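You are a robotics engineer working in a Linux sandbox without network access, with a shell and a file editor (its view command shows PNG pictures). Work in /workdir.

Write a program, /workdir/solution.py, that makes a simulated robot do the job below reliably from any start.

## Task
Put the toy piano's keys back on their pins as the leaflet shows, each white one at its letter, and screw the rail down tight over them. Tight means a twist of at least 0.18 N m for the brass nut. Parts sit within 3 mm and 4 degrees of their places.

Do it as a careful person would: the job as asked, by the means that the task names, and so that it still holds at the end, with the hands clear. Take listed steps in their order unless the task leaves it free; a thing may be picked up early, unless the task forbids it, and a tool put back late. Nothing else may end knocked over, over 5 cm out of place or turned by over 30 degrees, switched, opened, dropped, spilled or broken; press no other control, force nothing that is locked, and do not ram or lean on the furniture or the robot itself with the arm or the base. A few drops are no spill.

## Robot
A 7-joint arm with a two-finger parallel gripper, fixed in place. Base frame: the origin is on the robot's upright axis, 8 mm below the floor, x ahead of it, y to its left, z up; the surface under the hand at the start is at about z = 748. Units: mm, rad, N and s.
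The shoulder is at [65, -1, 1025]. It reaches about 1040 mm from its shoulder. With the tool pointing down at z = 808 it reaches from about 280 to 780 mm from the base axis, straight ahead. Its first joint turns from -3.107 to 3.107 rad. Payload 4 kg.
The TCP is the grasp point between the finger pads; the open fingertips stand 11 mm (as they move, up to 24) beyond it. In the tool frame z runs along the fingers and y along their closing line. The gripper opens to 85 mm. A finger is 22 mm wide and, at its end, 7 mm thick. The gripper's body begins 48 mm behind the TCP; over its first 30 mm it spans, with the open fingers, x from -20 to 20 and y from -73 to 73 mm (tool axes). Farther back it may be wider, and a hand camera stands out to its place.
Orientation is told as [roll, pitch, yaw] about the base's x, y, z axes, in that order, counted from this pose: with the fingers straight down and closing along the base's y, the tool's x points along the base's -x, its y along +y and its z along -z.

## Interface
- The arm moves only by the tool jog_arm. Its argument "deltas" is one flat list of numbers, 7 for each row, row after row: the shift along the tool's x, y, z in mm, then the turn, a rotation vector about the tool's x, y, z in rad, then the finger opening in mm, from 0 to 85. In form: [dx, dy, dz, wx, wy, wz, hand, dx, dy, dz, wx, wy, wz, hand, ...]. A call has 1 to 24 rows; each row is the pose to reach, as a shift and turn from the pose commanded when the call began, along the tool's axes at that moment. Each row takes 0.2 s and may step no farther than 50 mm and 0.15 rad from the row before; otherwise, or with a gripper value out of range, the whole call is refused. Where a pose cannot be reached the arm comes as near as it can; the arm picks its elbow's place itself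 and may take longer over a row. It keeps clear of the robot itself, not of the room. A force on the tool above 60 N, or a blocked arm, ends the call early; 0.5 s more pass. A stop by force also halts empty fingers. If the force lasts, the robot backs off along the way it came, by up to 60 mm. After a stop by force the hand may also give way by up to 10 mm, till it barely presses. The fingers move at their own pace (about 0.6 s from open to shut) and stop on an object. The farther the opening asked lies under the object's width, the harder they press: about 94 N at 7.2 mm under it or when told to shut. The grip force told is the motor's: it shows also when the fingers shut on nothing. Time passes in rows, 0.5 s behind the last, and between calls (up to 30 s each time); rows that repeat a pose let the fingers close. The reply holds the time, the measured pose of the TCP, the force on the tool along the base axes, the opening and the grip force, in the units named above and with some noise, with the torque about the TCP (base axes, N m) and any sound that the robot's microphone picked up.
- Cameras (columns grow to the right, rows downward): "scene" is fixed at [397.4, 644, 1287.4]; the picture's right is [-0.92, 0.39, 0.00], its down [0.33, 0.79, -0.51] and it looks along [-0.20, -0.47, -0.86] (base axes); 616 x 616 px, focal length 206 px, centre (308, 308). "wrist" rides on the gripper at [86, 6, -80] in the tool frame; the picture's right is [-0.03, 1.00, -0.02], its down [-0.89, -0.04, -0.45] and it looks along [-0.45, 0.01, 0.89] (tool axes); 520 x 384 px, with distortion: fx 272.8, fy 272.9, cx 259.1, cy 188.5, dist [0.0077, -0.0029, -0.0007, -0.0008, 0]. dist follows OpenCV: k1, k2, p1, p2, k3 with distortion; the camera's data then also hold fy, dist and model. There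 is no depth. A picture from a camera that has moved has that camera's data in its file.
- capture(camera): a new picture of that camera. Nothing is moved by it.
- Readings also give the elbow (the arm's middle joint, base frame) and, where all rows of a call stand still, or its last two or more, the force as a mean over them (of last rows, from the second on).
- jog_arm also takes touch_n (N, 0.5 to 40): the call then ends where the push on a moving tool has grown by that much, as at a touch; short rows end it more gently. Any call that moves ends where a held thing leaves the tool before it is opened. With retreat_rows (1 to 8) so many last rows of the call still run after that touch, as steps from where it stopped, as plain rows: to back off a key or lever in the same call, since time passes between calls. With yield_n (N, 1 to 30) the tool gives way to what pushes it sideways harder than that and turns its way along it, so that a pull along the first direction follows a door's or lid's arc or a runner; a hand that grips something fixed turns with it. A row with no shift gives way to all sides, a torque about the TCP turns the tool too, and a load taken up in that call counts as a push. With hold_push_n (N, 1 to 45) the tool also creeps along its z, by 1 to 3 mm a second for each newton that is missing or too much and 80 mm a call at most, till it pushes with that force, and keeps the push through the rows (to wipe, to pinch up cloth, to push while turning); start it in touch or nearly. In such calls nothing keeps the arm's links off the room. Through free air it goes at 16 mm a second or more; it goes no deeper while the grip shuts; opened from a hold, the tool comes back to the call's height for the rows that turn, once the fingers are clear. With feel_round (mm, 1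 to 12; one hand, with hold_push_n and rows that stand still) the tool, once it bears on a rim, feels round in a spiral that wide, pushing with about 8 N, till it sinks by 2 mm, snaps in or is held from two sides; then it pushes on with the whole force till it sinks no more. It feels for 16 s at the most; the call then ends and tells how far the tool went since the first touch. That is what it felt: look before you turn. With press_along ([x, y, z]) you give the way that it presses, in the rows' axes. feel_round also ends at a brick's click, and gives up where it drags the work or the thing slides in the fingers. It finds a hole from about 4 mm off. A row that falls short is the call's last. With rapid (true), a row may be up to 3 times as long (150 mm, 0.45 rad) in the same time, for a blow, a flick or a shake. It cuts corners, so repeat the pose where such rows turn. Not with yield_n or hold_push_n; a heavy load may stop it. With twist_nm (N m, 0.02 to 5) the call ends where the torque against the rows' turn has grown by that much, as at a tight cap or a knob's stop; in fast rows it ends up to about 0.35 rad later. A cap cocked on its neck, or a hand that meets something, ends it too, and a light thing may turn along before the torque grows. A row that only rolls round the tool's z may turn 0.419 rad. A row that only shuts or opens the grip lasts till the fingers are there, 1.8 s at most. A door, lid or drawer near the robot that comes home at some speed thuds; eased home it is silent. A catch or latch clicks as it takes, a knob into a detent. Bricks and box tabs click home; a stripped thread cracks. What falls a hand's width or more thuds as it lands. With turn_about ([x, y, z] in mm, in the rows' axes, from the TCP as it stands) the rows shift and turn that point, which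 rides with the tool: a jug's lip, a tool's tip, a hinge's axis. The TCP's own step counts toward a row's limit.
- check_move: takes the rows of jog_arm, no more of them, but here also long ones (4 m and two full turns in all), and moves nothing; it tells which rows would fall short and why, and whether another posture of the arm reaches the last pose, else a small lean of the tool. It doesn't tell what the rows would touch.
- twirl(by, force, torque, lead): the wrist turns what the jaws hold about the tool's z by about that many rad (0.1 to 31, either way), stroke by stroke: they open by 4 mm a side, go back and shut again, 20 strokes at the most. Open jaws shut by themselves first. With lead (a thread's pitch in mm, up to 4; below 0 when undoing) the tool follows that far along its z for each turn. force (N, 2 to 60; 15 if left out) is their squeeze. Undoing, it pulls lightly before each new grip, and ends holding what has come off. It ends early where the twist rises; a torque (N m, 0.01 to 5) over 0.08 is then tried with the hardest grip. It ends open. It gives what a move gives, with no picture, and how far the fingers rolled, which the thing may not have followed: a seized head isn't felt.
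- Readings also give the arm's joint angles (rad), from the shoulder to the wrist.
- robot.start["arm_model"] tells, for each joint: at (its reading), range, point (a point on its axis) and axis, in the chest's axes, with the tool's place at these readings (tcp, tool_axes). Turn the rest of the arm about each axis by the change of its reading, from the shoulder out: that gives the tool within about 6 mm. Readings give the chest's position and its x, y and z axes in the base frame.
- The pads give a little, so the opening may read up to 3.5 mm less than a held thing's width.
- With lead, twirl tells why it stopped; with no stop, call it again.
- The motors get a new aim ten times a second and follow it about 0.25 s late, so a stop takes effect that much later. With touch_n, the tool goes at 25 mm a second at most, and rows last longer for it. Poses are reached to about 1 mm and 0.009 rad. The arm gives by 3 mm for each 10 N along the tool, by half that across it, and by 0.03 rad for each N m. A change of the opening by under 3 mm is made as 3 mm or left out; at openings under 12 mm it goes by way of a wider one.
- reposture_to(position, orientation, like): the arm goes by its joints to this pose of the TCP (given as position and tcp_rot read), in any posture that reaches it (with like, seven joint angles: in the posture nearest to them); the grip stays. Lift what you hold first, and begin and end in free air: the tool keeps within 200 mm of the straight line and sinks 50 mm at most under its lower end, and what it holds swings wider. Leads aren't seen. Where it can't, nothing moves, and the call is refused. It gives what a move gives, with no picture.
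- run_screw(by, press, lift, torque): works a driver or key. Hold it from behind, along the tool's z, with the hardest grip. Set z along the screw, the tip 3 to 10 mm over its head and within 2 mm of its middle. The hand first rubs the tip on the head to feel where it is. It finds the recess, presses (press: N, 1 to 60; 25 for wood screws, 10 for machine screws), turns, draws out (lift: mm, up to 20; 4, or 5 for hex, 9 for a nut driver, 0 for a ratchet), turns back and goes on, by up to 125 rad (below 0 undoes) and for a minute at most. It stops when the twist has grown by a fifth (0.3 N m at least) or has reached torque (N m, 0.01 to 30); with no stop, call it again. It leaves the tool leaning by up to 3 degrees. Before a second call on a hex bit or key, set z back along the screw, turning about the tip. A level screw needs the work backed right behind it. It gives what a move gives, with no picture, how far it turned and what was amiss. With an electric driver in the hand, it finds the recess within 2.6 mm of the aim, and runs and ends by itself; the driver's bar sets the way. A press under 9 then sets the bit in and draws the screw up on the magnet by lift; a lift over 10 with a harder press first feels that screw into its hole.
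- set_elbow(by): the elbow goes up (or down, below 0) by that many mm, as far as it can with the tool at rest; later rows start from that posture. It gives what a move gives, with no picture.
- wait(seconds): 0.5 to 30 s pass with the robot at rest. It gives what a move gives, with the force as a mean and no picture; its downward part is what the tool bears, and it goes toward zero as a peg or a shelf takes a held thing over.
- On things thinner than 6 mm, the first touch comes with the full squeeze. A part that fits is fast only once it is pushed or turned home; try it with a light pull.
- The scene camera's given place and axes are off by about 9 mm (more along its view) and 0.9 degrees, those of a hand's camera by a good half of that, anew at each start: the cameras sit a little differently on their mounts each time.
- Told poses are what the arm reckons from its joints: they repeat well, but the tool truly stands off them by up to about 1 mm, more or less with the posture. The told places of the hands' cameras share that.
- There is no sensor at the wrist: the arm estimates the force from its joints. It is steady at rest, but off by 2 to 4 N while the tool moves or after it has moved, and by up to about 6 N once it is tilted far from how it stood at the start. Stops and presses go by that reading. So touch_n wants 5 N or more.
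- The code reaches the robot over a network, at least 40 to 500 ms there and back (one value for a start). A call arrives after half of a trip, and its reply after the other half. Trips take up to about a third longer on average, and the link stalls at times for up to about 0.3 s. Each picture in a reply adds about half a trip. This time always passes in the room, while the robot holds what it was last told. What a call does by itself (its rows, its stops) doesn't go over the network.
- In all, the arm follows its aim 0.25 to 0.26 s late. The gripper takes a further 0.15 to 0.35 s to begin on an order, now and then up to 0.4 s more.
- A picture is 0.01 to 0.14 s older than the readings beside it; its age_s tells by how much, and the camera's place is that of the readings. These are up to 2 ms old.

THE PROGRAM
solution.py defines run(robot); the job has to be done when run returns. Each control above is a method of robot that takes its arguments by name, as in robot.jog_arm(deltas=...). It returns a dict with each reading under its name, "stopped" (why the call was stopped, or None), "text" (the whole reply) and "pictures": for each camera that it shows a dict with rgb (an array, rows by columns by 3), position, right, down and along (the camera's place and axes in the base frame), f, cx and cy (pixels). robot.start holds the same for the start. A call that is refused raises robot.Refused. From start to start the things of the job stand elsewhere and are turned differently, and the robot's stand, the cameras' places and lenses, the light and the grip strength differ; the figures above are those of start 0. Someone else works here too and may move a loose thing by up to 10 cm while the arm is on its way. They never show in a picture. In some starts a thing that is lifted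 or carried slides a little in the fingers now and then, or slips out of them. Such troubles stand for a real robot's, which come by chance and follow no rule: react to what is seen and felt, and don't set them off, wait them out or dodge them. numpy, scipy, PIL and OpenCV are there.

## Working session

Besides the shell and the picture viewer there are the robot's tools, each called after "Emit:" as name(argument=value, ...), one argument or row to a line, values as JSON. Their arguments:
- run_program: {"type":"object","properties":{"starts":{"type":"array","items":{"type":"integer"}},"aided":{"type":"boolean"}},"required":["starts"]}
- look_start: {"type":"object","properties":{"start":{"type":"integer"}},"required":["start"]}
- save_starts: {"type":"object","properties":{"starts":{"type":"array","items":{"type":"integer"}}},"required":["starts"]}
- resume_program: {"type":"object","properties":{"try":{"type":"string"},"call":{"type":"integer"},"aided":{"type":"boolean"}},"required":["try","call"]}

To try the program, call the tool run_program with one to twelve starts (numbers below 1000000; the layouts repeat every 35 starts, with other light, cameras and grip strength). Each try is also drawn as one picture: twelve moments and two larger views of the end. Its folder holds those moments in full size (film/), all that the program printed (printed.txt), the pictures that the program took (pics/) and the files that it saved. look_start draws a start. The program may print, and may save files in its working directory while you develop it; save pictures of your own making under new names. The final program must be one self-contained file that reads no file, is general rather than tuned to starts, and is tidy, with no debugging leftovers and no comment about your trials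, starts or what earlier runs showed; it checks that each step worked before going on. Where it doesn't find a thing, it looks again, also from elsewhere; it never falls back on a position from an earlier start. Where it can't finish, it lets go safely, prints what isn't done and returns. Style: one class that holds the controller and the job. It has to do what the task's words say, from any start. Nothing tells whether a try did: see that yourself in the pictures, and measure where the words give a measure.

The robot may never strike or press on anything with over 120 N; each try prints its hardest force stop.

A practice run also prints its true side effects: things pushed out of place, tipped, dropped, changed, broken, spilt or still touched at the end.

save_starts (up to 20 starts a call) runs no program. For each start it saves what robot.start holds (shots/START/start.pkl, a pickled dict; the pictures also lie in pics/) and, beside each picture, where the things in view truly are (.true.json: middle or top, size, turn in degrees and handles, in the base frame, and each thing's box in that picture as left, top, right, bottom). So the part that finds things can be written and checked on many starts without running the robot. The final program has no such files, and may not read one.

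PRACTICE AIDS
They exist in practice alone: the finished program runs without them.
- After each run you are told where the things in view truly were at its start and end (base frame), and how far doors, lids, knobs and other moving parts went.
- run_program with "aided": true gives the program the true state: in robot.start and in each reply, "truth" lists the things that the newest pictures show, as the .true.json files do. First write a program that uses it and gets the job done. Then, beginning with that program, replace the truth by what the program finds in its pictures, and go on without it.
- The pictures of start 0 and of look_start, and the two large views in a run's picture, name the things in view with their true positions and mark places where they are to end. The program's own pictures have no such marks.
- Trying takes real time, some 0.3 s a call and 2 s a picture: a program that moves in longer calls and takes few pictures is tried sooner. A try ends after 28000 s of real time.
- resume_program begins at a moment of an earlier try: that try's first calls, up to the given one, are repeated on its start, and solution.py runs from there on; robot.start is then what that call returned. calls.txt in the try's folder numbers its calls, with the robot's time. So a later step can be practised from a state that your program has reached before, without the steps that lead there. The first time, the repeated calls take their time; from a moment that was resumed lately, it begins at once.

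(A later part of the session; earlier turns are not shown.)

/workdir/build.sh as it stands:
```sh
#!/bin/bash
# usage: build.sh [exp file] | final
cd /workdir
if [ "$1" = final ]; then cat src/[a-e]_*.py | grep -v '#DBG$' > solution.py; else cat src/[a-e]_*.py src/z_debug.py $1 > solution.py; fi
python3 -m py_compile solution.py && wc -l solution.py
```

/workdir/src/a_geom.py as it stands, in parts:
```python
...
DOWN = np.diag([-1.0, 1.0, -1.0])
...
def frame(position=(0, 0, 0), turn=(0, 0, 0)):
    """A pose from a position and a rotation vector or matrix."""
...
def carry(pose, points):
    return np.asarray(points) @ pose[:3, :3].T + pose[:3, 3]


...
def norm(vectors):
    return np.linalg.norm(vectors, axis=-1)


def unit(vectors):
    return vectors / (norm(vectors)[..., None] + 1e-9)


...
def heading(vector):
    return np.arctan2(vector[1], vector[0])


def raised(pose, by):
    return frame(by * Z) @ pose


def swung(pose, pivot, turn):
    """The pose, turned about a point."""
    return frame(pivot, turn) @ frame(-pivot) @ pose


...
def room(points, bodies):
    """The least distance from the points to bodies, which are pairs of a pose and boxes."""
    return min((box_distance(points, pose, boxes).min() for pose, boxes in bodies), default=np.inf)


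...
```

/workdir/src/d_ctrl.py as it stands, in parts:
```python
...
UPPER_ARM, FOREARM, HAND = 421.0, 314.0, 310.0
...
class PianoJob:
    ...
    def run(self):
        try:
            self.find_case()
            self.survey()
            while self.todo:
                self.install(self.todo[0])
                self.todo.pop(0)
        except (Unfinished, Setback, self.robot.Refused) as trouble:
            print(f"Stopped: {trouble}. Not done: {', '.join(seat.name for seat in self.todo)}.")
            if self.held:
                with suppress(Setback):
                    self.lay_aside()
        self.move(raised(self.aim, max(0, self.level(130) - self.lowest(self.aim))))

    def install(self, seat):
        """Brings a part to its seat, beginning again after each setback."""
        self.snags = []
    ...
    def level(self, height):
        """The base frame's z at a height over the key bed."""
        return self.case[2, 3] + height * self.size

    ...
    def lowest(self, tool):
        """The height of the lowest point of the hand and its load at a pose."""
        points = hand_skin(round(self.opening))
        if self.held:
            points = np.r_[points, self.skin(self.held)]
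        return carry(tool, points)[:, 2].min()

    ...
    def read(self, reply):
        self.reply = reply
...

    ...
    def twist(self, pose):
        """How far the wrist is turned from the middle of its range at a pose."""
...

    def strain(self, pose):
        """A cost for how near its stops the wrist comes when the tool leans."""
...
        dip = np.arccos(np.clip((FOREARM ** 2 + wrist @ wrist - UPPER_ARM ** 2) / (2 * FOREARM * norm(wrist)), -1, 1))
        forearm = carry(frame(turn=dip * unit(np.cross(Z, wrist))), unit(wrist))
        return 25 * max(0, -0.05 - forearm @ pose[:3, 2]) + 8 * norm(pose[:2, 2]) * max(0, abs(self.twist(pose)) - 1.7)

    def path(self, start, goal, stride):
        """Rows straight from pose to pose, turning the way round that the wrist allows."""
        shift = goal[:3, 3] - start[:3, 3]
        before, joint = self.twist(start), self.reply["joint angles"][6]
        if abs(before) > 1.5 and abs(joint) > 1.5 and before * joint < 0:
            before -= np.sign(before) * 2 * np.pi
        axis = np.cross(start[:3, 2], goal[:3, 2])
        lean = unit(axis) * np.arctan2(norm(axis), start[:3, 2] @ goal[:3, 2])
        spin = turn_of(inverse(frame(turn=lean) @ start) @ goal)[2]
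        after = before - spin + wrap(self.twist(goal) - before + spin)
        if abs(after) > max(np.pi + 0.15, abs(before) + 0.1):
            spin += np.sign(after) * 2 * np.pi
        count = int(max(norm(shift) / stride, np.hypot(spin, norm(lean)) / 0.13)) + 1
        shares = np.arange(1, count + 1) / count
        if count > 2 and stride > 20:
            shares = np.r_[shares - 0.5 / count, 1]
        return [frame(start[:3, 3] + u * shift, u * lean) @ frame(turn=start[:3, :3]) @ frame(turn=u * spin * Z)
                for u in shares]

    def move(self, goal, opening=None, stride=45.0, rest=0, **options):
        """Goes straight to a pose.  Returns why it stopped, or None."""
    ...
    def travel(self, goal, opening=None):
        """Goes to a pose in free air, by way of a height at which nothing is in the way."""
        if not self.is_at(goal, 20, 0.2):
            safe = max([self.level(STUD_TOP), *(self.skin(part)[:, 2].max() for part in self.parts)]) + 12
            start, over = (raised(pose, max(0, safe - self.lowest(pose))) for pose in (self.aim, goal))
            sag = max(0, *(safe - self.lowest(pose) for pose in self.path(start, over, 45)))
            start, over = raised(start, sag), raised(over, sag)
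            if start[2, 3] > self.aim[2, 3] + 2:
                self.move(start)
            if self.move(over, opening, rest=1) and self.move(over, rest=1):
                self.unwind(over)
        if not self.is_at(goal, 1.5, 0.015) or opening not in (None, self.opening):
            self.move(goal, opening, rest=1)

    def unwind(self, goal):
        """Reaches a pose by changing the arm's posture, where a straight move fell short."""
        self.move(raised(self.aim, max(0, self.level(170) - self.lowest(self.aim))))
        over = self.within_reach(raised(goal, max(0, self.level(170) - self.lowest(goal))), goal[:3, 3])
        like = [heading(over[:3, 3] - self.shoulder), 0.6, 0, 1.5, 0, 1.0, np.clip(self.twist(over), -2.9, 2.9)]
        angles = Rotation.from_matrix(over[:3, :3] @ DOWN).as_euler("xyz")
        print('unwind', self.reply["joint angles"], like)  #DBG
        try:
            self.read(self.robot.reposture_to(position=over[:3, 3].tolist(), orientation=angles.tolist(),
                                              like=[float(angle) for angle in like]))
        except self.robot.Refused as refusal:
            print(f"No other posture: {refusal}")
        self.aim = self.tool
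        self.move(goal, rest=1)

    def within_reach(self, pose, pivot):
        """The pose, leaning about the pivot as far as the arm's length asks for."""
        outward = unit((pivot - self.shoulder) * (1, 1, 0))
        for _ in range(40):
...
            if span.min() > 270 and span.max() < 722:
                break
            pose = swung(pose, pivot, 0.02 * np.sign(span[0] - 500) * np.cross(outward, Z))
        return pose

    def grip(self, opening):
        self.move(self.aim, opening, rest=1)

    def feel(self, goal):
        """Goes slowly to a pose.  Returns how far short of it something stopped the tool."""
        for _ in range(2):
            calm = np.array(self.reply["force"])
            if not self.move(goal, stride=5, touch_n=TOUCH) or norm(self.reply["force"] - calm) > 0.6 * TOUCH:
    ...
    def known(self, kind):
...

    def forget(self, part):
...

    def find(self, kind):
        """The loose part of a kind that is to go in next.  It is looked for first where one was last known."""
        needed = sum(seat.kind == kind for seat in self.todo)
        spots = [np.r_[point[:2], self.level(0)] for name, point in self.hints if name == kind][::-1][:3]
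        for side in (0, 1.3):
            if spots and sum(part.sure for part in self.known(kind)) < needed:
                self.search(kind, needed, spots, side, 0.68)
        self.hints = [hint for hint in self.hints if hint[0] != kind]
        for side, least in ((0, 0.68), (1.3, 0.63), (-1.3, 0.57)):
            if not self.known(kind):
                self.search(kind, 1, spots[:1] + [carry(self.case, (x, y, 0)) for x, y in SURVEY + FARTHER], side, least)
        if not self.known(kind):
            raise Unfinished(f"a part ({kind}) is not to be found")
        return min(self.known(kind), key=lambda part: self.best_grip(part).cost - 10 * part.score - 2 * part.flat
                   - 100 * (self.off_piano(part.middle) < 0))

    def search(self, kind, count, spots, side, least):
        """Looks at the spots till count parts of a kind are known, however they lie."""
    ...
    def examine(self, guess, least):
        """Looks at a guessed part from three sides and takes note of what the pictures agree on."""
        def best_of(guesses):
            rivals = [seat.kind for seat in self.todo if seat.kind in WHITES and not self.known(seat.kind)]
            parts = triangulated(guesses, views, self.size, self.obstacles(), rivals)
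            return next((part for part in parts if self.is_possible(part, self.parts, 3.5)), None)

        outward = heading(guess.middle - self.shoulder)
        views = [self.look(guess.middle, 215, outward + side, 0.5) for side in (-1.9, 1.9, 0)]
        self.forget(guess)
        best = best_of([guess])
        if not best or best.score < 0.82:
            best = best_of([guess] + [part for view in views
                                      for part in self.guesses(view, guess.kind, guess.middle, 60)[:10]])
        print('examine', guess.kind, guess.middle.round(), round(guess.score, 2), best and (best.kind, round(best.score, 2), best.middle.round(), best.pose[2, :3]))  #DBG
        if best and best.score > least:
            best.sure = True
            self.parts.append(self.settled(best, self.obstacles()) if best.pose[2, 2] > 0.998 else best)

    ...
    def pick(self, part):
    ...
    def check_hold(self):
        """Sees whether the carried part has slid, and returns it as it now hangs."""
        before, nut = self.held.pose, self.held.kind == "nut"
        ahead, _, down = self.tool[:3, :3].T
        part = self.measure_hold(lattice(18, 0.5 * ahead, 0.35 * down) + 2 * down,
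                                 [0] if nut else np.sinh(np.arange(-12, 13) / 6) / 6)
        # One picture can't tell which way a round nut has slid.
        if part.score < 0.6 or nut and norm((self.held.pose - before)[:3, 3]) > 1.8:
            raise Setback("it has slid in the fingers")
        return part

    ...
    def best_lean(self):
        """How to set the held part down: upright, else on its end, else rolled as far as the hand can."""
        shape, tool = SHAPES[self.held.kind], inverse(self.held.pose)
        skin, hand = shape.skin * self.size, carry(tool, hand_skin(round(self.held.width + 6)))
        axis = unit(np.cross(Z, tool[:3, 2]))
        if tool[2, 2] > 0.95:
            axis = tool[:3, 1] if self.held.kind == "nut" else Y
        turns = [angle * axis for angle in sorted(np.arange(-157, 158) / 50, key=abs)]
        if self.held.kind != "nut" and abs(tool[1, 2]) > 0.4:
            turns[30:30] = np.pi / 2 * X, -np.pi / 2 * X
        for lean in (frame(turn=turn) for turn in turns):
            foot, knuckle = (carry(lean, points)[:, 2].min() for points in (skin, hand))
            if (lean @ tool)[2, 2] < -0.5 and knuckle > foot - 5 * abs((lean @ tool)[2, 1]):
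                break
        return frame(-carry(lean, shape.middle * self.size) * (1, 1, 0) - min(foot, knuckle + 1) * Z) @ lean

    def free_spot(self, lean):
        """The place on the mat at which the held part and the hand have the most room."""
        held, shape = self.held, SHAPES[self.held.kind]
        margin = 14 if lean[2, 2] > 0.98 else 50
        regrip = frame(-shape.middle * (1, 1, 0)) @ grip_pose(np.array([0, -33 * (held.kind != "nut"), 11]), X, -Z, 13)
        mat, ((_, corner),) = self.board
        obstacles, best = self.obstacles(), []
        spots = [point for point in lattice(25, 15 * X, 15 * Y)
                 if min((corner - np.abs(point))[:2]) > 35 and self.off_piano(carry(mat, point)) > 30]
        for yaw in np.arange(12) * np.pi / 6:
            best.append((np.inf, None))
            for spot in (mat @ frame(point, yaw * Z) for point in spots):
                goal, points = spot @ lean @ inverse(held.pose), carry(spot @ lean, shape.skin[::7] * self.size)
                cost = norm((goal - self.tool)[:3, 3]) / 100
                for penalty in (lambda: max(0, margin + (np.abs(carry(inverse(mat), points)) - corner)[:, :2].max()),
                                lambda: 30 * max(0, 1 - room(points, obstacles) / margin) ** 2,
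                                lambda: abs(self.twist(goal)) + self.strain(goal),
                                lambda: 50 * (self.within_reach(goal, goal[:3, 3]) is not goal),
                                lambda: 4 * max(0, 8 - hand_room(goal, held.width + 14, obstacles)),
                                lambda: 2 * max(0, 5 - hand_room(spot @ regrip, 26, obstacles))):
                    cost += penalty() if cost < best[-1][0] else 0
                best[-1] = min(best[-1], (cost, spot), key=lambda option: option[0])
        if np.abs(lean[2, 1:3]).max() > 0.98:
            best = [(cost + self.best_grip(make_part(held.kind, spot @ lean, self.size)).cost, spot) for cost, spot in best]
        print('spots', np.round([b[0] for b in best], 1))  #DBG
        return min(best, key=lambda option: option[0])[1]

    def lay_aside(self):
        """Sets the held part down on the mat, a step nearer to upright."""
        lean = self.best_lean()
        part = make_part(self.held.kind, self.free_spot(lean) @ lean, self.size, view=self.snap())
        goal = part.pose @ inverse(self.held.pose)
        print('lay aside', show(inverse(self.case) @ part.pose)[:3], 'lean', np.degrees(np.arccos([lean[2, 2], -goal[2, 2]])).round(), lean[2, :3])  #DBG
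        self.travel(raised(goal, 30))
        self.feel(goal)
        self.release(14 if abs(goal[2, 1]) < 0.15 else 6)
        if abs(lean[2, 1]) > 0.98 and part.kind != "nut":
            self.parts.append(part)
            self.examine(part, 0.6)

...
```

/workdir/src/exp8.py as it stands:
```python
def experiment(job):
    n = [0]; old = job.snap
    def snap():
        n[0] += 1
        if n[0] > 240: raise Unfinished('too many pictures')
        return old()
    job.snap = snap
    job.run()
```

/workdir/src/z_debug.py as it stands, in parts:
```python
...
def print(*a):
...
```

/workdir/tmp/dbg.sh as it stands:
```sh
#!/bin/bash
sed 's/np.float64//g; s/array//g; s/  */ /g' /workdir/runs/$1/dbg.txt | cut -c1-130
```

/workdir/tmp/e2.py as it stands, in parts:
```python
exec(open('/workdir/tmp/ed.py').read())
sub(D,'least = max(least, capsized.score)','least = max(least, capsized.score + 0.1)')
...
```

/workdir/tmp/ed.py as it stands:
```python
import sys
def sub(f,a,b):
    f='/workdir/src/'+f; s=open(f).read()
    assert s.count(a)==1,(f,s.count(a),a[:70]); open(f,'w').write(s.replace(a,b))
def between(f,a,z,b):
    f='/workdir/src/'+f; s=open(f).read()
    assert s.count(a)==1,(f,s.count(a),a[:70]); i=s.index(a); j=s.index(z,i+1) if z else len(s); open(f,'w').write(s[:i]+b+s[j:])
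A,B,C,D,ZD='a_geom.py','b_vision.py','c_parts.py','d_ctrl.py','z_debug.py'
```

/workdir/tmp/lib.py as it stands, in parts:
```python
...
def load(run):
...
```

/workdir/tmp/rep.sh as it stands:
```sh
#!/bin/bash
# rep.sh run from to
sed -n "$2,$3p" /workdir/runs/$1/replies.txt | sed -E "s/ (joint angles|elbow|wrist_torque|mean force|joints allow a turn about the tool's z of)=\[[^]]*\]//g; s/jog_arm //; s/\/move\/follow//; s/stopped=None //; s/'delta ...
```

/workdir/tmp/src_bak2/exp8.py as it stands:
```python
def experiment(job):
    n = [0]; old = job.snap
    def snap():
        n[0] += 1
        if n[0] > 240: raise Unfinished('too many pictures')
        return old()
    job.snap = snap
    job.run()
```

```bash
cd /workdir && cat runs/016_*/replies.txt runs/017_*/replies.txt | grep -o -i -E "(sound|heard|microphone)[^=]*=[^=]{0,60}" | sort | uniq -c | sort -rn | head; grep twirl runs/016_start32/replies.txt | grep "torque asked" | head -1 | cut -c1-1200
cat > tmp/e3.py <<'E'
exec(open('/workdir/tmp/ed.py').read())
between(D,'    def find(self, kind):','        for side, least in ((0, 0.68)','''    def follow_hints(self, kind):
        """Looks for the missing parts of a kind where they were last known.  Returns those spots."""
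        needed = sum(seat.kind == kind for seat in self.todo)
        spots = [np.r_[point[:2], self.level(0)] for name, point in self.hints if name == kind][::-1][:3]
        for side in (0, 1.3):
            if spots and sum(part.sure for part in self.known(kind)) < needed:
                self.search(kind, needed, spots, side, 0.68)
        self.hints = [hint for hint in self.hints if hint[0] != kind]
        return spots

    def find(self, kind):
        """The loose part of a kind that is to go in next."""
        spots = self.follow_hints(kind)
''')
sub(D,'''                    self.lay_aside()
                self.pick(''','''                    self.lay_aside()
                # What keeps getting in the fingers' way may be another part that has been knocked about.
                for kind in sorted({kind for kind, _ in self.hints}) if len(self.snags) > 1 else ():
                    self.follow_hints(kind)
                self.pick(''')
sub(D,'''        obstacles, best = self.obstacles(), []
''','''        doubtful = [(frame((*point[:2], mat[2, 3])), np.array([[(-35, -35, 0), (35, 35, 20)]])) for kind, point in self.hints
                    if len(self.known(kind)) + (kind == held.kind) < sum(seat.kind == kind for seat in self.todo)]
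        obstacles, best = self.obstacles() + doubtful, []
''')
sub(D,'lambda: 30 * max(0, 1 - room(points, obstacles) / margin) ** 2,','lambda: np.interp(room(points, obstacles), (0, 6, margin / 2, margin), (300, 30, 7, 0)),')
sub(D,'''        if self.held.kind != "nut" and abs(tool[1, 2]) > 0.4:
            turns[30:30] = np.pi / 2 * X, -np.pi / 2 * X
''','''        if self.held.kind not in ("nut", "rail"):
            turns[30:30] = np.pi / 2 * np.array([X, -X, 2 * Y, *[Y, -Y] * (self.held.kind == "black")])
''')
sub(D,'upright, else on its end, else rolled as far as the hand can.','upright, else squarely on an end or face, else rolled towards upright.')
sub(D,'if np.abs(lean[2, 1:3]).max() > 0.98:','if np.abs(lean[2, :3]).max() > 0.98:')
sub(D,'self.free_spot(lean) @ lean, self.size, view=self.snap())','self.free_spot(lean) @ lean, self.size)')
sub(D,'''        self.forget(guess)
        best = best_of([guess])
''','''        self.forget(guess)
        guess.view = guess.view or views[0]
        best = best_of([guess])
''')
sub(D,'''            if self.move(over, opening, rest=1) and self.move(over, rest=1):
                self.unwind(over)
''','''            stuck = self.move(over, opening, rest=1) and self.move(over, rest=1)
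            if stuck or self.reply["joint angles"][5] < -0.6 and goal[2, 2] < -0.9:
                self.unwind(over)
''')
sub(D,"where a straight move fell short.","where it is stuck or its wrist bends the wrong way.")
E
python3 tmp/e3.py && ./build.sh src/exp8.py
```

```text
480 twirl experiment/run/install/tighten/twirl {'by': 31.0, 'torque': 0.3, 'lead': 1.0} -> stopped=the twist at the wrist rose to the torque asked for clock=1087.6 position=[268.9, 605.6, 837.4] tcp_rot=[-0.01, 0.007, -1.568] force=[-0.2, 0.8, -1.6] mean force=[-0.66, 0.86, -1.54] wrist_torque=[-0.09, -0.13, 0.06] opening=34.8 grasp_force=0.0 joint angles=[1.108, 0.995, -0.307, 0.969, 0.262, 1.208, 0.201] elbow=[222.0, 311.9, 1255.7] fingers rolled=3.805 strokes=4 TEXT 0]] | fingers rolled: 3.805 | strokes: 4 | stopped: the twist at the wrist rose to the torque asked for
1637 solution.py
```

Emit:
run_program(
  starts=[16,9,21,14,10,5],
  aided=true,
)

```text
start 16: the program ran to its end; ended at 1192 s after 523 calls; force stops 0; side effects: none; picture: runs/018_start16/film.png
truly, at the start (base frame, mm): white piano key middle [700.0, 171.0, 756.0], turned 131.0 degrees; black piano key middle [272.0, 403.0, 761.0], turned -37.0 degrees; white piano key middle [285.0, 601.0, 756.0], turned -51.0 degrees; black piano key middle [250.0, 438.0, 761.0], turned -46.0 degrees; white piano key middle [660.0, 222.0, 756.0], turned 132.0 degrees; white piano key middle [360.0, 553.0, 756.0], turned -47.0 degrees; black piano key middle [222.0, 465.0, 761.0], turned -48.0 degrees; white piano key middle [316.0, 575.0, 756.0], turned 124.0 degrees; black piano key middle [503.0, 174.0, 761.0], turned -64.0 degrees; white piano key middle [772.0, 123.0, 754.0], turned -159.0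 degrees; black piano key middle [529.0, 93.0, 761.0], turned 143.0 degrees; white piano key middle [409.0, 495.0, 756.0], turned -46.0 degrees; white piano key middle [608.0, 255.0, 756.0], turned 133.0 degrees; stop rail middle [358.0, 263.0, 756.0], turned -55.0 degrees; brass nut middle [568.0, 23.0, 754.0], turned -165.0 degrees; brass nut middle [487.0, 7.0, 748.0], turned 138.0 degrees
truly, at the end (base frame, mm): white piano key middle [411.0, 402.0, 773.0], turned -49.0 degrees; black piano key middle [514.0, 318.0, 779.0], turned -48.0 degrees; white piano key middle [426.0, 385.0, 773.0], turned -49.0 degrees; black piano key middle [497.0, 338.0, 779.0], turned -50.0 degrees; white piano key middle [441.0, 368.0, 773.0], turned -49.0 degrees; white piano key middle [456.0, 350.0, 773.0], turned -49.0 degrees; black piano key middle [434.0, 410.0, 779.0], turned -50.0 degrees; white piano key middle [472.0, 333.0, 773.0], turned -49.0 degrees; black piano key middle [452.0, 389.0, 779.0], turned -48.0 degrees; white piano key middle [487.0, 315.0, 773.0], turned -49.0 degrees; black piano key middle [479.0, 359.0, 779.0], turned -49.0 degrees; white piano key middle [503.0, 297.0, 773.0], turned -49.0 degrees; white piano key middle [518.0, 280.0, 773.0], turned -49.0 degrees; stop rail middle [511.0, 382.0, 792.0], turned -49.0 degrees; brass nut middle [440.0, 461.0, 808.0], turned 143.0 degrees; brass nut middle [580.0, 302.0, 808.0], turned 50.0 degrees
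key D#: it slipped out of the fingers
key A#: it has to be taken another way
key A#: it has to be taken another way
real 1684 cpu 76 pics 122

start 9: the program ran to its end; ended at 1137 s after 451 calls; force stops 0; side effects: none; picture: runs/018_start9/film.png
truly, at the start (base frame, mm): white piano key middle [553.0, 355.0, 759.0], turned -51.0 degrees; black piano key middle [236.0, 490.0, 764.0], turned -31.0 degrees; white piano key middle [598.0, 297.0, 759.0], turned 125.0 degrees; black piano key middle [204.0, 524.0, 764.0], turned -32.0 degrees; white piano key middle [328.0, 584.0, 759.0], turned -48.0 degrees; white piano key middle [249.0, 648.0, 759.0], turned 148.0 degrees; black piano key middle [129.0, 580.0, 764.0], turned -157.0 degrees; white piano key middle [302.0, 631.0, 759.0], turned 134.0 degrees; black piano key middle [442.0, 253.0, 764.0], turned -40.0 degrees; white piano key middle [726.0, 245.0, 757.0], turned -35.0 degrees; black piano key middle [513.0, 189.0, 764.0], turned 91.0 degrees; white piano key middle [654.0, 285.0, 759.0], turned -55.0 degrees; white piano key middle [215.0, 707.0, 759.0], turned -41.0 degrees; stop rail middle [320.0, 316.0, 759.0], turned 150.0 degrees; brass nut middle [517.0, 84.0, 757.0], turned -114.0 degrees; brass nut middle [345.0, 237.0, 757.0], turned -74.0 degrees
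truly, at the end (base frame, mm): white piano key middle [355.0, 492.0, 776.0], turned -46.0 degrees; black piano key middle [396.0, 482.0, 782.0], turned -46.0 degrees; white piano key middle [370.0, 475.0, 776.0], turned -46.0 degrees; black piano key middle [424.0, 452.0, 782.0], turned -47.0 degrees; white piano key middle [386.0, 460.0, 776.0], turned -46.0 degrees; white piano key middle [402.0, 443.0, 776.0], turned -46.0 degrees; black piano key middle [377.0, 501.0, 782.0], turned -46.0 degrees; white piano key middle [418.0, 427.0, 776.0], turned -46.0 degrees; black piano key middle [460.0, 415.0, 782.0], turned -46.0 degrees; white piano key middle [434.0, 409.0, 776.0], turned -46.0 degrees; black piano key middle [442.0, 434.0, 782.0], turned -47.0 degrees; white piano key middle [450.0, 393.0, 776.0], turned -46.0 degrees; white piano key middle [466.0, 376.0, 776.0], turned -46.0 degrees; stop rail middle [454.0, 476.0, 795.0], turned 134.0 degrees; brass nut middle [381.0, 551.0, 811.0], turned 131.0 degrees; brass nut middle [526.0, 401.0, 811.0], turned -94.0 degrees
key A: it has slid in the fingers
treble nut: it has slid in the fingers
treble nut: it slipped out of the fingers
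real 1744 cpu 54 pics 113

start 21: the program ran to its end; ended at 1202 s after 567 calls; force stops 0; side effects: none; picture: runs/018_start21/film.png
truly, at the start (base frame, mm): white piano key middle [564.0, 238.0, 763.0], turned -55.0 degrees; black piano key middle [226.0, 380.0, 768.0], turned 136.0 degrees; white piano key middle [354.0, 466.0, 763.0], turned 115.0 degrees; black piano key middle [202.0, 394.0, 768.0], turned 140.0 degrees; white piano key middle [243.0, 590.0, 763.0], turned 128.0 degrees; white piano key middle [654.0, 153.0, 763.0], turned 126.0 degrees; black piano key middle [164.0, 452.0, 768.0], turned -41.0 degrees; white piano key middle [596.0, 187.0, 763.0], turned 106.0 degrees; black piano key middle [447.0, 105.0, 768.0], turned 128.0 degrees; white piano key middle [738.0, 135.0, 763.0], turned -52.0 degrees; black piano key middle [511.0, 56.0, 768.0], turned -76.0 degrees; white piano key middle [327.0, 516.0, 763.0], turned -48.0 degrees; white piano key middle [291.0, 531.0, 763.0], turned 134.0 degrees; stop rail middle [311.0, 193.0, 763.0], turned -57.0 degrees; brass nut middle [642.0, -10.0, 752.0], turned 119.0 degrees; brass nut middle [387.0, 86.0, 761.0], turned -154.0 degrees
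truly, at the end (base frame, mm): white piano key middle [374.0, 371.0, 780.0], turned -50.0 degrees; black piano key middle [457.0, 309.0, 785.0], turned -50.0 degrees; white piano key middle [389.0, 354.0, 780.0], turned -50.0 degrees; black piano key middle [474.0, 289.0, 785.0], turned -51.0 degrees; white piano key middle [404.0, 337.0, 780.0], turned -50.0 degrees; white piano key middle [418.0, 321.0, 780.0], turned -50.0 degrees; black piano key middle [397.0, 378.0, 785.0], turned -50.0 degrees; white piano key middle [433.0, 303.0, 780.0], turned -50.0 degrees; black piano key middle [415.0, 358.0, 785.0], turned -49.0 degrees; white piano key middle [447.0, 286.0, 780.0], turned -50.0 degrees; black piano key middle [440.0, 329.0, 785.0], turned -49.0 degrees; white piano key middle [462.0, 269.0, 780.0], turned -50.0 degrees; white piano key middle [476.0, 252.0, 780.0], turned -50.0 degrees; stop rail middle [471.0, 351.0, 798.0], turned -50.0 degrees; brass nut middle [405.0, 428.0, 814.0], turned 37.0 degrees; brass nut middle [537.0, 272.0, 814.0], turned 118.0 degrees
No other posture: it found no way there; nothing moved
No other posture: it found no way there; nothing moved
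No other posture: it found no way there; nothing moved
No other posture: it found no way there; nothing moved
key D: it has shifted under the fingers
treble nut: it doesn't go on
real 1761 cpu 44 pics 132

start 14: the program ran to its end; ended at 922 s after 405 calls; force stops 0; side effects: none; picture: runs/018_start14/film.png
truly, at the start (base frame, mm): white piano key middle [578.0, -133.0, 757.0], turned -106.0 degrees; black piano key middle [410.0, 194.0, 763.0], turned 110.0 degrees; white piano key middle [567.0, 294.0, 757.0], turned -95.0 degrees; black piano key middle [390.0, 247.0, 763.0], turned -52.0 degrees; white piano key middle [584.0, 192.0, 757.0], turned -90.0 degrees; white piano key middle [569.0, 347.0, 757.0], turned 74.0 degrees; black piano key middle [409.0, 297.0, 763.0], turned -71.0 degrees; white piano key middle [552.0, -243.0, 757.0], turned -87.0 degrees; black piano key middle [424.0, -128.0, 763.0], turned -147.0 degrees; white piano key middle [527.0, -348.0, 754.0], turned -141.0 degrees; black piano key middle [416.0, -219.0, 763.0], turned 94.0 degrees; white piano key middle [584.0, -203.0, 757.0], turned 105.0 degrees; white piano key middle [564.0, 236.0, 757.0], turned 82.0 degrees; stop rail middle [373.0, 41.0, 757.0], turned 99.0 degrees; brass nut middle [631.0, -340.0, 747.0], turned -110.0 degrees; brass nut middle [413.0, -369.0, 747.0], turned 85.0 degrees
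truly, at the end (base frame, mm): white piano key middle [516.0, 113.0, 775.0], turned -89.0 degrees; black piano key middle [539.0, 36.0, 780.0], turned -89.0 degrees; white piano key middle [517.0, 90.0, 775.0], turned -89.0 degrees; black piano key middle [539.0, 9.0, 780.0], turned -90.0 degrees; white piano key middle [517.0, 67.0, 775.0], turned -89.0 degrees; white piano key middle [517.0, 44.0, 775.0], turned -89.0 degrees; black piano key middle [539.0, 104.0, 780.0], turned -89.0 degrees; white piano key middle [517.0, 21.0, 775.0], turned -89.0 degrees; black piano key middle [539.0, 76.0, 780.0], turned -89.0 degrees; white piano key middle [518.0, -3.0, 775.0], turned -89.0 degrees; black piano key middle [540.0, -17.0, 780.0], turned -90.0 degrees; white piano key middle [518.0, -25.0, 775.0], turned -89.0 degrees; white piano key middle [518.0, -48.0, 775.0], turned -89.0 degrees; stop rail middle [579.0, 33.0, 793.0], turned 91.0 degrees; brass nut middle [577.0, 138.0, 810.0], turned -105.0 degrees; brass nut middle [579.0, -72.0, 810.0], turned 60.0 degrees
bass nut: it has slid in the fingers
real 1361 cpu 33 pics 102

start 10: the program ran to its end; ended at 1018 s after 394 calls; force stops 0; side effects: none; picture: runs/018_start10/film.png
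truly, at the start (base frame, mm): white piano key middle [696.0, 241.0, 766.0], turned 139.0 degrees; black piano key middle [300.0, 416.0, 771.0], turned -71.0 degrees; white piano key middle [360.0, 573.0, 766.0], turned 137.0 degrees; black piano key middle [240.0, 487.0, 771.0], turned -77.0 degrees; white piano key middle [781.0, 179.0, 766.0], turned -119.0 degrees; white piano key middle [663.0, 317.0, 766.0], turned -51.0 degrees; black piano key middle [224.0, 512.0, 771.0], turned -78.0 degrees; white piano key middle [289.0, 629.0, 766.0], turned 156.0 degrees; black piano key middle [535.0, 211.0, 771.0], turned 89.0 degrees; white piano key middle [669.0, 267.0, 766.0], turned 141.0 degrees; black piano key middle [580.0, 136.0, 771.0], turned 131.0 degrees; white piano key middle [334.0, 597.0, 766.0], turned -43.0 degrees; white piano key middle [402.0, 514.0, 766.0], turned -35.0 degrees; stop rail middle [381.0, 291.0, 766.0], turned 133.0 degrees; brass nut middle [781.0, 303.0, 764.0], turned -141.0 degrees; brass nut middle [698.0, 123.0, 764.0], turned 163.0 degrees
truly, at the end (base frame, mm): white piano key middle [431.0, 441.0, 783.0], turned -45.0 degrees; black piano key middle [454.0, 451.0, 788.0], turned -45.0 degrees; white piano key middle [447.0, 425.0, 783.0], turned -45.0 degrees; black piano key middle [539.0, 366.0, 788.0], turned -45.0 degrees; white piano key middle [465.0, 409.0, 783.0], turned -45.0 degrees; white piano key middle [481.0, 393.0, 783.0], turned -45.0 degrees; black piano key middle [520.0, 385.0, 788.0], turned -45.0 degrees; white piano key middle [497.0, 377.0, 783.0], turned -45.0 degrees; black piano key middle [502.0, 403.0, 788.0], turned -45.0 degrees; white piano key middle [513.0, 361.0, 783.0],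 turned -44.0 degrees; black piano key middle [474.0, 431.0, 788.0], turned -45.0 degrees; white piano key middle [529.0, 345.0, 783.0], turned -45.0 degrees; white piano key middle [545.0, 329.0, 783.0], turned -45.0 degrees; stop rail middle [532.0, 428.0, 802.0], turned 136.0 degrees; brass nut middle [605.0, 355.0, 818.0], turned -6.0 degrees; brass nut middle [457.0, 500.0, 818.0], turned 177.0 degrees
real 1703 cpu 29 pics 100

start 5: the program ran to its end; ended at 918 s after 389 calls; force stops 0; side effects: none; picture: runs/018_start5/film.png
truly, at the start (base frame, mm): white piano key middle [569.0, 268.0, 748.0], turned 127.0 degrees; black piano key middle [165.0, 415.0, 753.0], turned 125.0 degrees; white piano key middle [307.0, 504.0, 748.0], turned 135.0 degrees; black piano key middle [126.0, 453.0, 753.0], turned -74.0 degrees; white piano key middle [168.0, 625.0, 748.0], turned 95.0 degrees; white piano key middle [640.0, 161.0, 748.0], turned -35.0 degrees; black piano key middle [94.0, 532.0, 753.0], turned 178.0 degrees; white piano key middle [260.0, 534.0, 748.0], turned 152.0 degrees; black piano key middle [422.0, 151.0, 753.0], turned -44.0 degrees; white piano key middle [600.0, 207.0, 748.0], turned -36.0 degrees; black piano key middle [460.0, 111.0, 753.0], turned 159.0 degrees; white piano key middle [539.0, 299.0, 748.0], turned 142.0 degrees; white piano key middle [223.0, 588.0, 748.0], turned -54.0 degrees; stop rail middle [283.0, 231.0, 748.0], turned 144.0 degrees; brass nut middle [702.0, 149.0, 737.0], turned 76.0 degrees; brass nut middle [416.0, 70.0, 746.0], turned 163.0 degrees
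truly, at the end (base frame, mm): white piano key middle [319.0, 414.0, 765.0], turned -45.0 degrees; black piano key middle [426.0, 342.0, 770.0], turned -44.0 degrees; white piano key middle [336.0, 399.0, 765.0], turned -44.0 degrees; black piano key middle [342.0, 423.0, 770.0], turned -44.0 degrees; white piano key middle [352.0, 383.0, 765.0], turned -44.0 degrees; white piano key middle [368.0, 368.0, 765.0], turned -45.0 degrees; black piano key middle [408.0, 360.0, 770.0], turned -45.0 degrees; white piano key middle [384.0, 352.0, 765.0], turned -44.0 degrees; black piano key middle [389.0, 378.0, 770.0], turned -45.0 degrees; white piano key middle [400.0, 336.0, 765.0], turned -44.0 degrees; black piano key middle [360.0, 405.0, 770.0], turned -45.0 degrees; white piano key middle [416.0, 320.0, 765.0], turned -44.0 degrees; white piano key middle [433.0, 305.0, 765.0], turned -44.0 degrees; stop rail middle [418.0, 402.0, 783.0], turned 136.0 degrees; brass nut middle [344.0, 473.0, 799.0], turned -115.0 degrees; brass nut middle [491.0, 331.0, 799.0], turned -23.0 degrees
real 1356 cpu 24 pics 97
```

```bash
cd /workdir && tmp/dbg.sh 018_start21 | head -12 | cut -c1-150; tmp/dbg.sh 018_start21 | grep -v '^ case' | awk '/^nut pick/{f++} f==2' | head -24 | tr '\n' '|'; echo; tmp/dbg.sh 018_start14 | grep -e calib -e twirl -e felt | sed -n '1p;8,$p'; n=$(grep -n "unwind" runs/018_start21/replies.txt | head -1 | cut -d: -f1); tmp/rep.sh 018_start21 $((n-4)) $((n+2)) 300 | sed 's/install\///; s/experiment\///; s/run\///'; sed -n "$((n-4)),$((n))p" runs/018_start21/replies.txt | grep -o 'joint angles=[^]]*]'
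```

```text
unwind [3.058, -0.719, 1.585, 1.588, 0.927, 1.531, -0.305] [(0.7846895176592015), 0.6, 0, 1.5, 0, 1.0, (1.2242930335677311)]
calib 6 0.91 0.953 [451.11 333.59 771.3 ] [ 1.4 -1.42 -6.18] [ 1.83 1.84 -1.32]
board [ -0. -52. -18.3 0. 0. 0. ] [345.35 165.35 0. ] [('A', 0.96), ('B', 0.88), ('C', 0.99), ('D', 0.77), ('E', 0.98), ('F', 0.97
C pick 0.98 [146.1 58.1 -18.1] flat cost 3.3 free 2.3 [ 4. -72. 35.] t 57.8
 held [-0.3 -0.4 0.3 -0. -0.1 0.4] 0.85
unwind [3.047, -0.974, 1.524, 1.6, 0.974, 1.583, -0.857] [(0.8818158313242097), 0.6, 0, 1.5, 0, 1.0, (-0.17881599821216554)]
No other posture: it found no way there; nothing moved
 held [ 0.2 0.7 2.6 1.3 0.5 -0.2] 0.82
 case [-0.3 -0.2 -0.1 0. 0. -0.1] 0.85
unwind [3.06, -0.864, 1.644, 1.627, 0.871, 1.456, -0.819] [(0.8831552669248397), 0.6, 0, 1.5, 0, 1.0, (-0.18023926476446572)]
No other posture: it found no way there; nothing moved
 held [ 0. 0.2 0.4 0.1 0.3 -0.1] 0.86
nut pick 0.86 [ 146.4 -212.6 -18.3] flat cost 0.0 free 5.8 [ 0. 0. 28.] t 870.4| held [-1. -0.5 -0.3 0.1 -0.3 -0. ] 0.94| held [-1. -0.3 -1.3 -0. -0.1 0. ] 0.93| held [-0. 0. 0. -0. -0. -0.] 0.94| down 11.2 6.5 [-1.2, 0.1, 8.4]| held [ 0.1 0. 0. -0. 0. -0. ] 0.94| held [ 0. 0. 0. -0. 0. 0.] 0.92| down 11.1 6.5 [0.9, 1.4, 7.6]| held [ 0. -0. 0. -0. 0. -0.] 0.96| held [ 0. 0. 0. -0. 0. 0.] 0.94| down 11.1 6.5 [-1.6, -1.5, 8.3]| held [ 0.1 0. 0. -0. 0.1 0. ] 0.95| held [ 0. -0. 0. -0. 0. -0.] 0.98| down 9.8 6.5 [-4.3, -1.4, 6.8]| held [ 0.1 0. 0. -0. 0.1 -0. ] 0.97| held [ 0. 0. 0. -0. 0.1 0. ] 0.98| down 11.5 6.5 [-2.3, -0.5, 9.7]| held [ 0. 0. 0.1 -0. 0. -0. ] 0.95| held [-0. -0. 0. -0. 0.1 0. ] 0.98| down 11.6 6.5 [-3.4, -2.3, 8.6]|treble nut: it doesn't go on|spots [2.2 1.5 1.2 1.7 2.2 2.9 3.3 3.8 4.2 3.8 3.3 2.9]|lay aside [178.9 6.2 -18.3] lean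 [0. 0.] [0. 0. 1.]|
calib 6 0.93 0.977 [551.53 32.79 766.67] [-7.03 -4.82 6.95] [3.82 6.04 5.53]
 felt [-0.1]
 twirl None 16.232 [-0.2 -0.6 31.7]
 twirl None 15.708 [-0.2 0.6 29. ]
 twirl the twist at the wrist rose to the torque asked for 7.557 [ 0.2 0.3 28.5]
 felt [0.1]
3 look/look_from/travel {(22,[39.35,280.85,-63.0,-0.33,0.1,2.5,85.0])} -> clock=6.8 [420.0,279.4,1109.5] [0.0,0.253,-2.52] force=[-1.1,0.1,-0.3] opening=85.1 gf=0.0
4 PIC 2 look/look_from/snap
5 look/look_from/travel {(15,[-18.24,-63.15,197.09,-0.07,-0.47,-1.61,85.0])} -> clock=10.1 [417.3,303.7,1039.9] [0.194,0.08,-1.951] force=[1.3,-0.8,0.0] opening=85.1 gf=0.0 out of reach,approached as far as the arm can=row 6 (row 6: joint 1 at its end (1 is at the shoulder); short by 14.0 mm and 0.1
6 look/look_from/travel {(11,[29.09,-48.4,121.81,0.04,-0.29,-1.05,85.0])} -> clock=11.1 [417.3,303.5,1040.0] [0.194,0.079,-1.944] force=[0.1,-0.4,0.4] opening=85.1 gf=0.0 out of reach,approached as far as the arm can=row 1 (row 1: joint 1 at its end (1 is at the shoulder); short by 7.0 mm and 0.052 
7 look_from/travel/unwind {(1,[0.0,0.0,0.0,0.0,0.0,0.0,85.0])} -> clock=12.1 [417.2,303.5,1039.9] [0.192,0.079,-1.944] force=[0.1,-0.4,0.4] opening=85.1 gf=0.1
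8 reposture_to measure_case/look/look_from/travel/unwind {'position': [409.58923729603026,349.0941182308727,961.2476672905874],'orientation': [1.6653345369377348e-16,-0.34407194086619763,-0.9321892022845113],'like': [0.7846895176592015,0.6,0.0,1.5,0.0,1.0,1.2242930335677311]} -> clock=18.2 [409.9,34
9 look_from/travel/unwind {(3,[16.44,0.18,44.16,-0.0,-0.0,-0.0,85.0])} -> clock=19.5 [409.3,349.4,914.3] [0.003,-0.342,-0.928] force=[-1.5,0.6,0.4] opening=85.1 gf=0.1
joint angles=[2.882, -0.26, 2.004, 1.541, 0.305, 1.246, -0.276]
joint angles=[3.06, -0.719, 1.585, 1.588, 0.929, 1.531, -0.314]
joint angles=[3.058, -0.719, 1.583, 1.588, 0.927, 1.531, -0.305]
joint angles=[3.058, -0.719, 1.585, 1.588, 0.927, 1.531, -0.305]
```

```bash
cd /workdir && cat > tmp/q.py <<'E'
import re,sys,numpy as np
run=sys.argv[1]; idx=eval(sys.argv[2])
for l in open(f'/workdir/runs/{run}/replies.txt'):
    j=re.search(r'joint angles=(\[[^]]*\])',l)
    if j and int(l.split()[0]) in idx: print(l.split()[0],l.split()[1][:4],np.round(eval(j[1]),1),np.round(eval(re.search(r' position=(\[[^]]*\])',l)[1])),'SHORT' if 'out of reach' in l else '')
E
python3 tmp/q.py 018_start21 "[*range(1,26),*range(30,120,9)]"; grep -c 'out of reach' runs/018_*/replies.txt; python3 - <<'E'
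import pickle,numpy as np
print([ (s,round(pickle.load(open(f'/workdir/shots/{s}/start.pkl','rb'))['joint angles'][1],2)) for s in range(35)])
s=pickle.load(open(f'/workdir/shots/21/start.pkl','rb')); print(s['joint angles'],s['position'])
E
for r in runs/01[5678]_*; do python3 tmp/q.py $(basename $r) "[3]"; done
```

```text
3 jog_ [ 2.9 -0.3  2.   1.5  0.3  1.2 -0.3] [ 420.  279. 1110.] 
5 jog_ [ 3.1 -0.7  1.6  1.6  0.9  1.5 -0.3] [ 417.  304. 1040.] SHORT
6 jog_ [ 3.1 -0.7  1.6  1.6  0.9  1.5 -0.3] [ 417.  304. 1040.] SHORT
7 jog_ [ 3.1 -0.7  1.6  1.6  0.9  1.5 -0.3] [ 417.  304. 1040.] 
8 repo [1.1 0.6 0.1 1.4 0.3 1.3 1.2] [410. 349. 961.] 
9 jog_ [1.1 0.6 0.1 1.5 0.3 1.2 1.1] [409. 349. 914.] 
11 jog_ [ 0.2  0.5 -0.2  1.8 -0.4  0.8  1.7] [448. 250. 892.] 
13 jog_ [ 1.7  0.6  0.9  1.9 -0.2  0.8 -1.2] [358. 333. 892.] 
15 jog_ [ 0.8  0.6  0.6  1.6 -0.7  1.3 -0.8] [444. 282. 914.] 
17 jog_ [ 0.9  0.6  0.4  1.6 -0.2  1.1  0.2] [422. 302. 894.] 
19 jog_ [ 1.5  0.4  0.4  1.5 -0.1  1.  -0.4] [ 268.  491. 1001.] 
21 jog_ [ 1.8  0.2  0.3  1.9  0.1  0.9 -0.8] [ 147.  400. 1001.] 
23 jog_ [ 1.5 -0.2  0.7  2.2  0.2  0.9 -0.2] [ 294.  183. 1000.] 
25 jog_ [ 2.  -0.4  1.9  1.8  0.3  1.   0.5] [485.  -8. 999.] 
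39 jog_ [ 3.1 -1.2  1.6  1.7  1.2  1.5 -1. ] [420. 295. 866.] SHORT
48 jog_ [ 3.1 -0.8  1.7  1.6  0.8  1.4 -0.8] [398. 308. 961.] SHORT
57 jog_ [ 3.1 -0.9  1.6  1.7  0.9  1.5 -0.9] [395. 312. 962.] SHORT
66 repo [ 0.8  0.4 -0.2  1.6  0.1  1.2 -0.2] [344. 346. 966.] 
75 jog_ [ 0.6  1.  -0.8  1.4  0.7  1.1  2. ] [355. 466. 818.] 
93 jog_ [ 0.7  0.6 -0.1  1.6  0.1  0.9 -0.2] [392. 358. 866.] 
102 jog_ [ 0.9  1.  -0.8  1.   0.7  1.3  2.1] [245. 588. 868.] 
111 jog_ [ 0.7  0.6 -0.2  1.7  0.1  0.9 -0.1] [401. 337. 867.] 
runs/018_start10/replies.txt:1
runs/018_start14/replies.txt:0
runs/018_start16/replies.txt:0
runs/018_start21/replies.txt:20
runs/018_start5/replies.txt:0
runs/018_start9/replies.txt:0
[(0, 0.31), (1, 0.41), (2, 0.12), (3, 0.39), (4, 0.43), (5, 0.31), (6, 0.31), (7, 0.35), (8, 0.28), (9, 0.1), (10, 0.32), (11, 0.26), (12, 0.5), (13, 0.45), (14, 0.33), (15, 0.24), (16, 0.38), (17, -0.81), (18, -0.77), (19, 0.35), (20, 0.32), (21, -0.85), (22, 0.28), (23, -0.76), (24, 0.28), (25, 0.16), (26, 0.3), (27, 0.45), (28, 0.25), (29, 0.45), (30, 0.07), (31, 0.24), (32, 0.51), (33, 0.42), (34, 0.44)]
[2.236, -0.853, 1.333, 1.621, 0.834, 1.717, 2.281] [459.9, -2.1, 1046.2]
3 jog_ [ 0.8  0.2 -0.1  1.5  0.1  1.1 -0.2] [ 348.  377. 1108.] 
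3 jog_ [ 0.7  0.1  0.1  1.6 -0.   1.2 -0.7] [ 389.  260. 1090.] 
3 jog_ [ 1.2  0.3  0.5  1.3 -0.2  1.3  0. ] [ 413.  390. 1111.] 
3 jog_ [ 1.1  0.3  0.6  1.4 -0.2  1.2  0.1] [ 455.  331. 1106.] 
3 jog_ [ 1.2  0.3  0.2  1.4 -0.   1.1 -0. ] [ 319.  478. 1098.] 
3 jog_ [ 1.2  0.3  0.4  1.4 -0.1  1.1  0. ] [ 407.  432. 1105.] 
3 jog_ [ 0.7  0.1  0.1  1.6 -0.   1.2 -0.7] [ 389.  260. 1090.] 
3 jog_ [ 1.3  0.3  0.4  1.3 -0.1  1.1  0. ] [ 360.  475. 1105.] 
3 jog_ [ 0.4  0.2 -0.8  1.5  0.3  1.2 -0.4] [ 293.  398. 1104.] 
3 jog_ [ 1.2  0.4  0.6  1.3 -0.2  1.2  0. ] [ 456.  390. 1101.] 
3 jog_ [-0.5  0.  -0.4  1.7 -0.   1.1 -0.1] [ 467.   -7. 1098.] 
3 jog_ [ 1.1  0.3  0.6  1.4 -0.2  1.2  0.1] [ 455.  331. 1106.] 
3 jog_ [ 2.9 -0.3  2.   1.5  0.3  1.2 -0.3] [ 420.  279. 1110.] 
3 jog_ [ 1.   0.   0.2  1.7  0.   1.2 -0.2] [ 338.  308. 1104.] 
3 jog_ [ 1.2  0.3  0.4  1.4 -0.1  1.1  0. ] [ 406.  432. 1105.] 
```

```bash
cd /workdir && cat > tmp/e4.py <<'E'
exec(open('/workdir/tmp/ed.py').read())
between(D,'    def strain(self, pose):','    def path(','''    def limbs(self, pose):
        """The ways in which the upper arm and the forearm point at a pose, with the elbow up."""
        wrist = carry(pose, -HAND * Z) - self.shoulder
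        rise = np.arccos(np.clip((UPPER_ARM ** 2 + wrist @ wrist - FOREARM ** 2) / (2 * UPPER_ARM * norm(wrist)), -1, 1))
        upper = carry(frame(turn=rise * unit(np.cross(wrist, Z))), unit(wrist))
        return upper, unit(wrist - UPPER_ARM * upper)

    def strain(self, pose):
        """A cost for how near its stops the wrist comes when the tool leans."""
        bend = -0.05 - self.limbs(pose)[1] @ pose[:3, 2]
        return 25 * max(0, bend) + 8 * norm(pose[:2, 2]) * max(0, abs(self.twist(pose)) - 1.7)

    def is_contorted(self):
        """Whether the shoulder, or the wrist over an upright tool, bends the wrong way."""
        angles = self.reply["joint angles"]
        return angles[1] < -0.1 and abs(angles[2]) > 1 or angles[5] < -0.6 and self.tool[2, 2] < -0.9

''')
sub(D,'''if stuck or self.reply["joint angles"][5] < -0.6 and goal[2, 2] < -0.9:''','if stuck or self.is_contorted():')
between(D,'    def unwind(self, goal):','    def grip(self, opening):','''    def unwind(self, goal):
        """Reaches a pose by changing the arm's posture, if need be by way of a high pose near the shoulder."""
        outward = unit((goal[:3, 3] - self.shoulder) * (1, 1, 0))
        for height in (170, 260):
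            self.move(raised(self.aim, max(0, self.level(height) - self.lowest(self.aim))))
            over = raised(goal, max(0, self.level(height) - self.lowest(goal)))
            if height > 200:
                over[:2, 3] = (self.shoulder + 400 * outward)[:2]
            over = self.within_reach(over, over[:3, 3])
            like = [heading(outward), 0.6, 0, 1.5, 0, 1.0, np.clip(self.twist(over), -2.9, 2.9)]
            angles = Rotation.from_matrix(over[:3, :3] @ DOWN).as_euler("xyz")
            print('unwind', height, self.reply["joint angles"])  #DBG
            with suppress(self.robot.Refused):
                self.read(self.robot.reposture_to(position=over[:3, 3].tolist(), orientation=angles.tolist(),
                                                  like=[float(angle) for angle in like]))
                self.aim = self.tool
                if not self.is_contorted():
                    break
        self.move(goal, rest=1)

    def within_reach(self, pose, pivot):
        """The pose, leaning about the pivot till the arm is neither stretched nor folded too far."""
        outward = unit((pivot - self.shoulder) * (1, 1, 0))
        for _ in range(40):
            span = norm(carry(pose, [-HAND * Z, -(HAND + 80) * Z]) - self.shoulder)
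            far, near = span.max() > 722, span.min() < 270 or self.limbs(pose)[0] @ outward < 0.2
            if not far and not near:
                break
            pose = swung(pose, pivot, (0.02 if far else -0.02) * np.cross(outward, Z))
        return pose

''')
sub(D,'(self.held.pose - before)[:3, 3]) > 1.8','(self.held.pose - before)[:3, 3]) > 1.4')
E
python3 tmp/e4.py && ./build.sh src/exp8.py
```

```text
1653 solution.py
```

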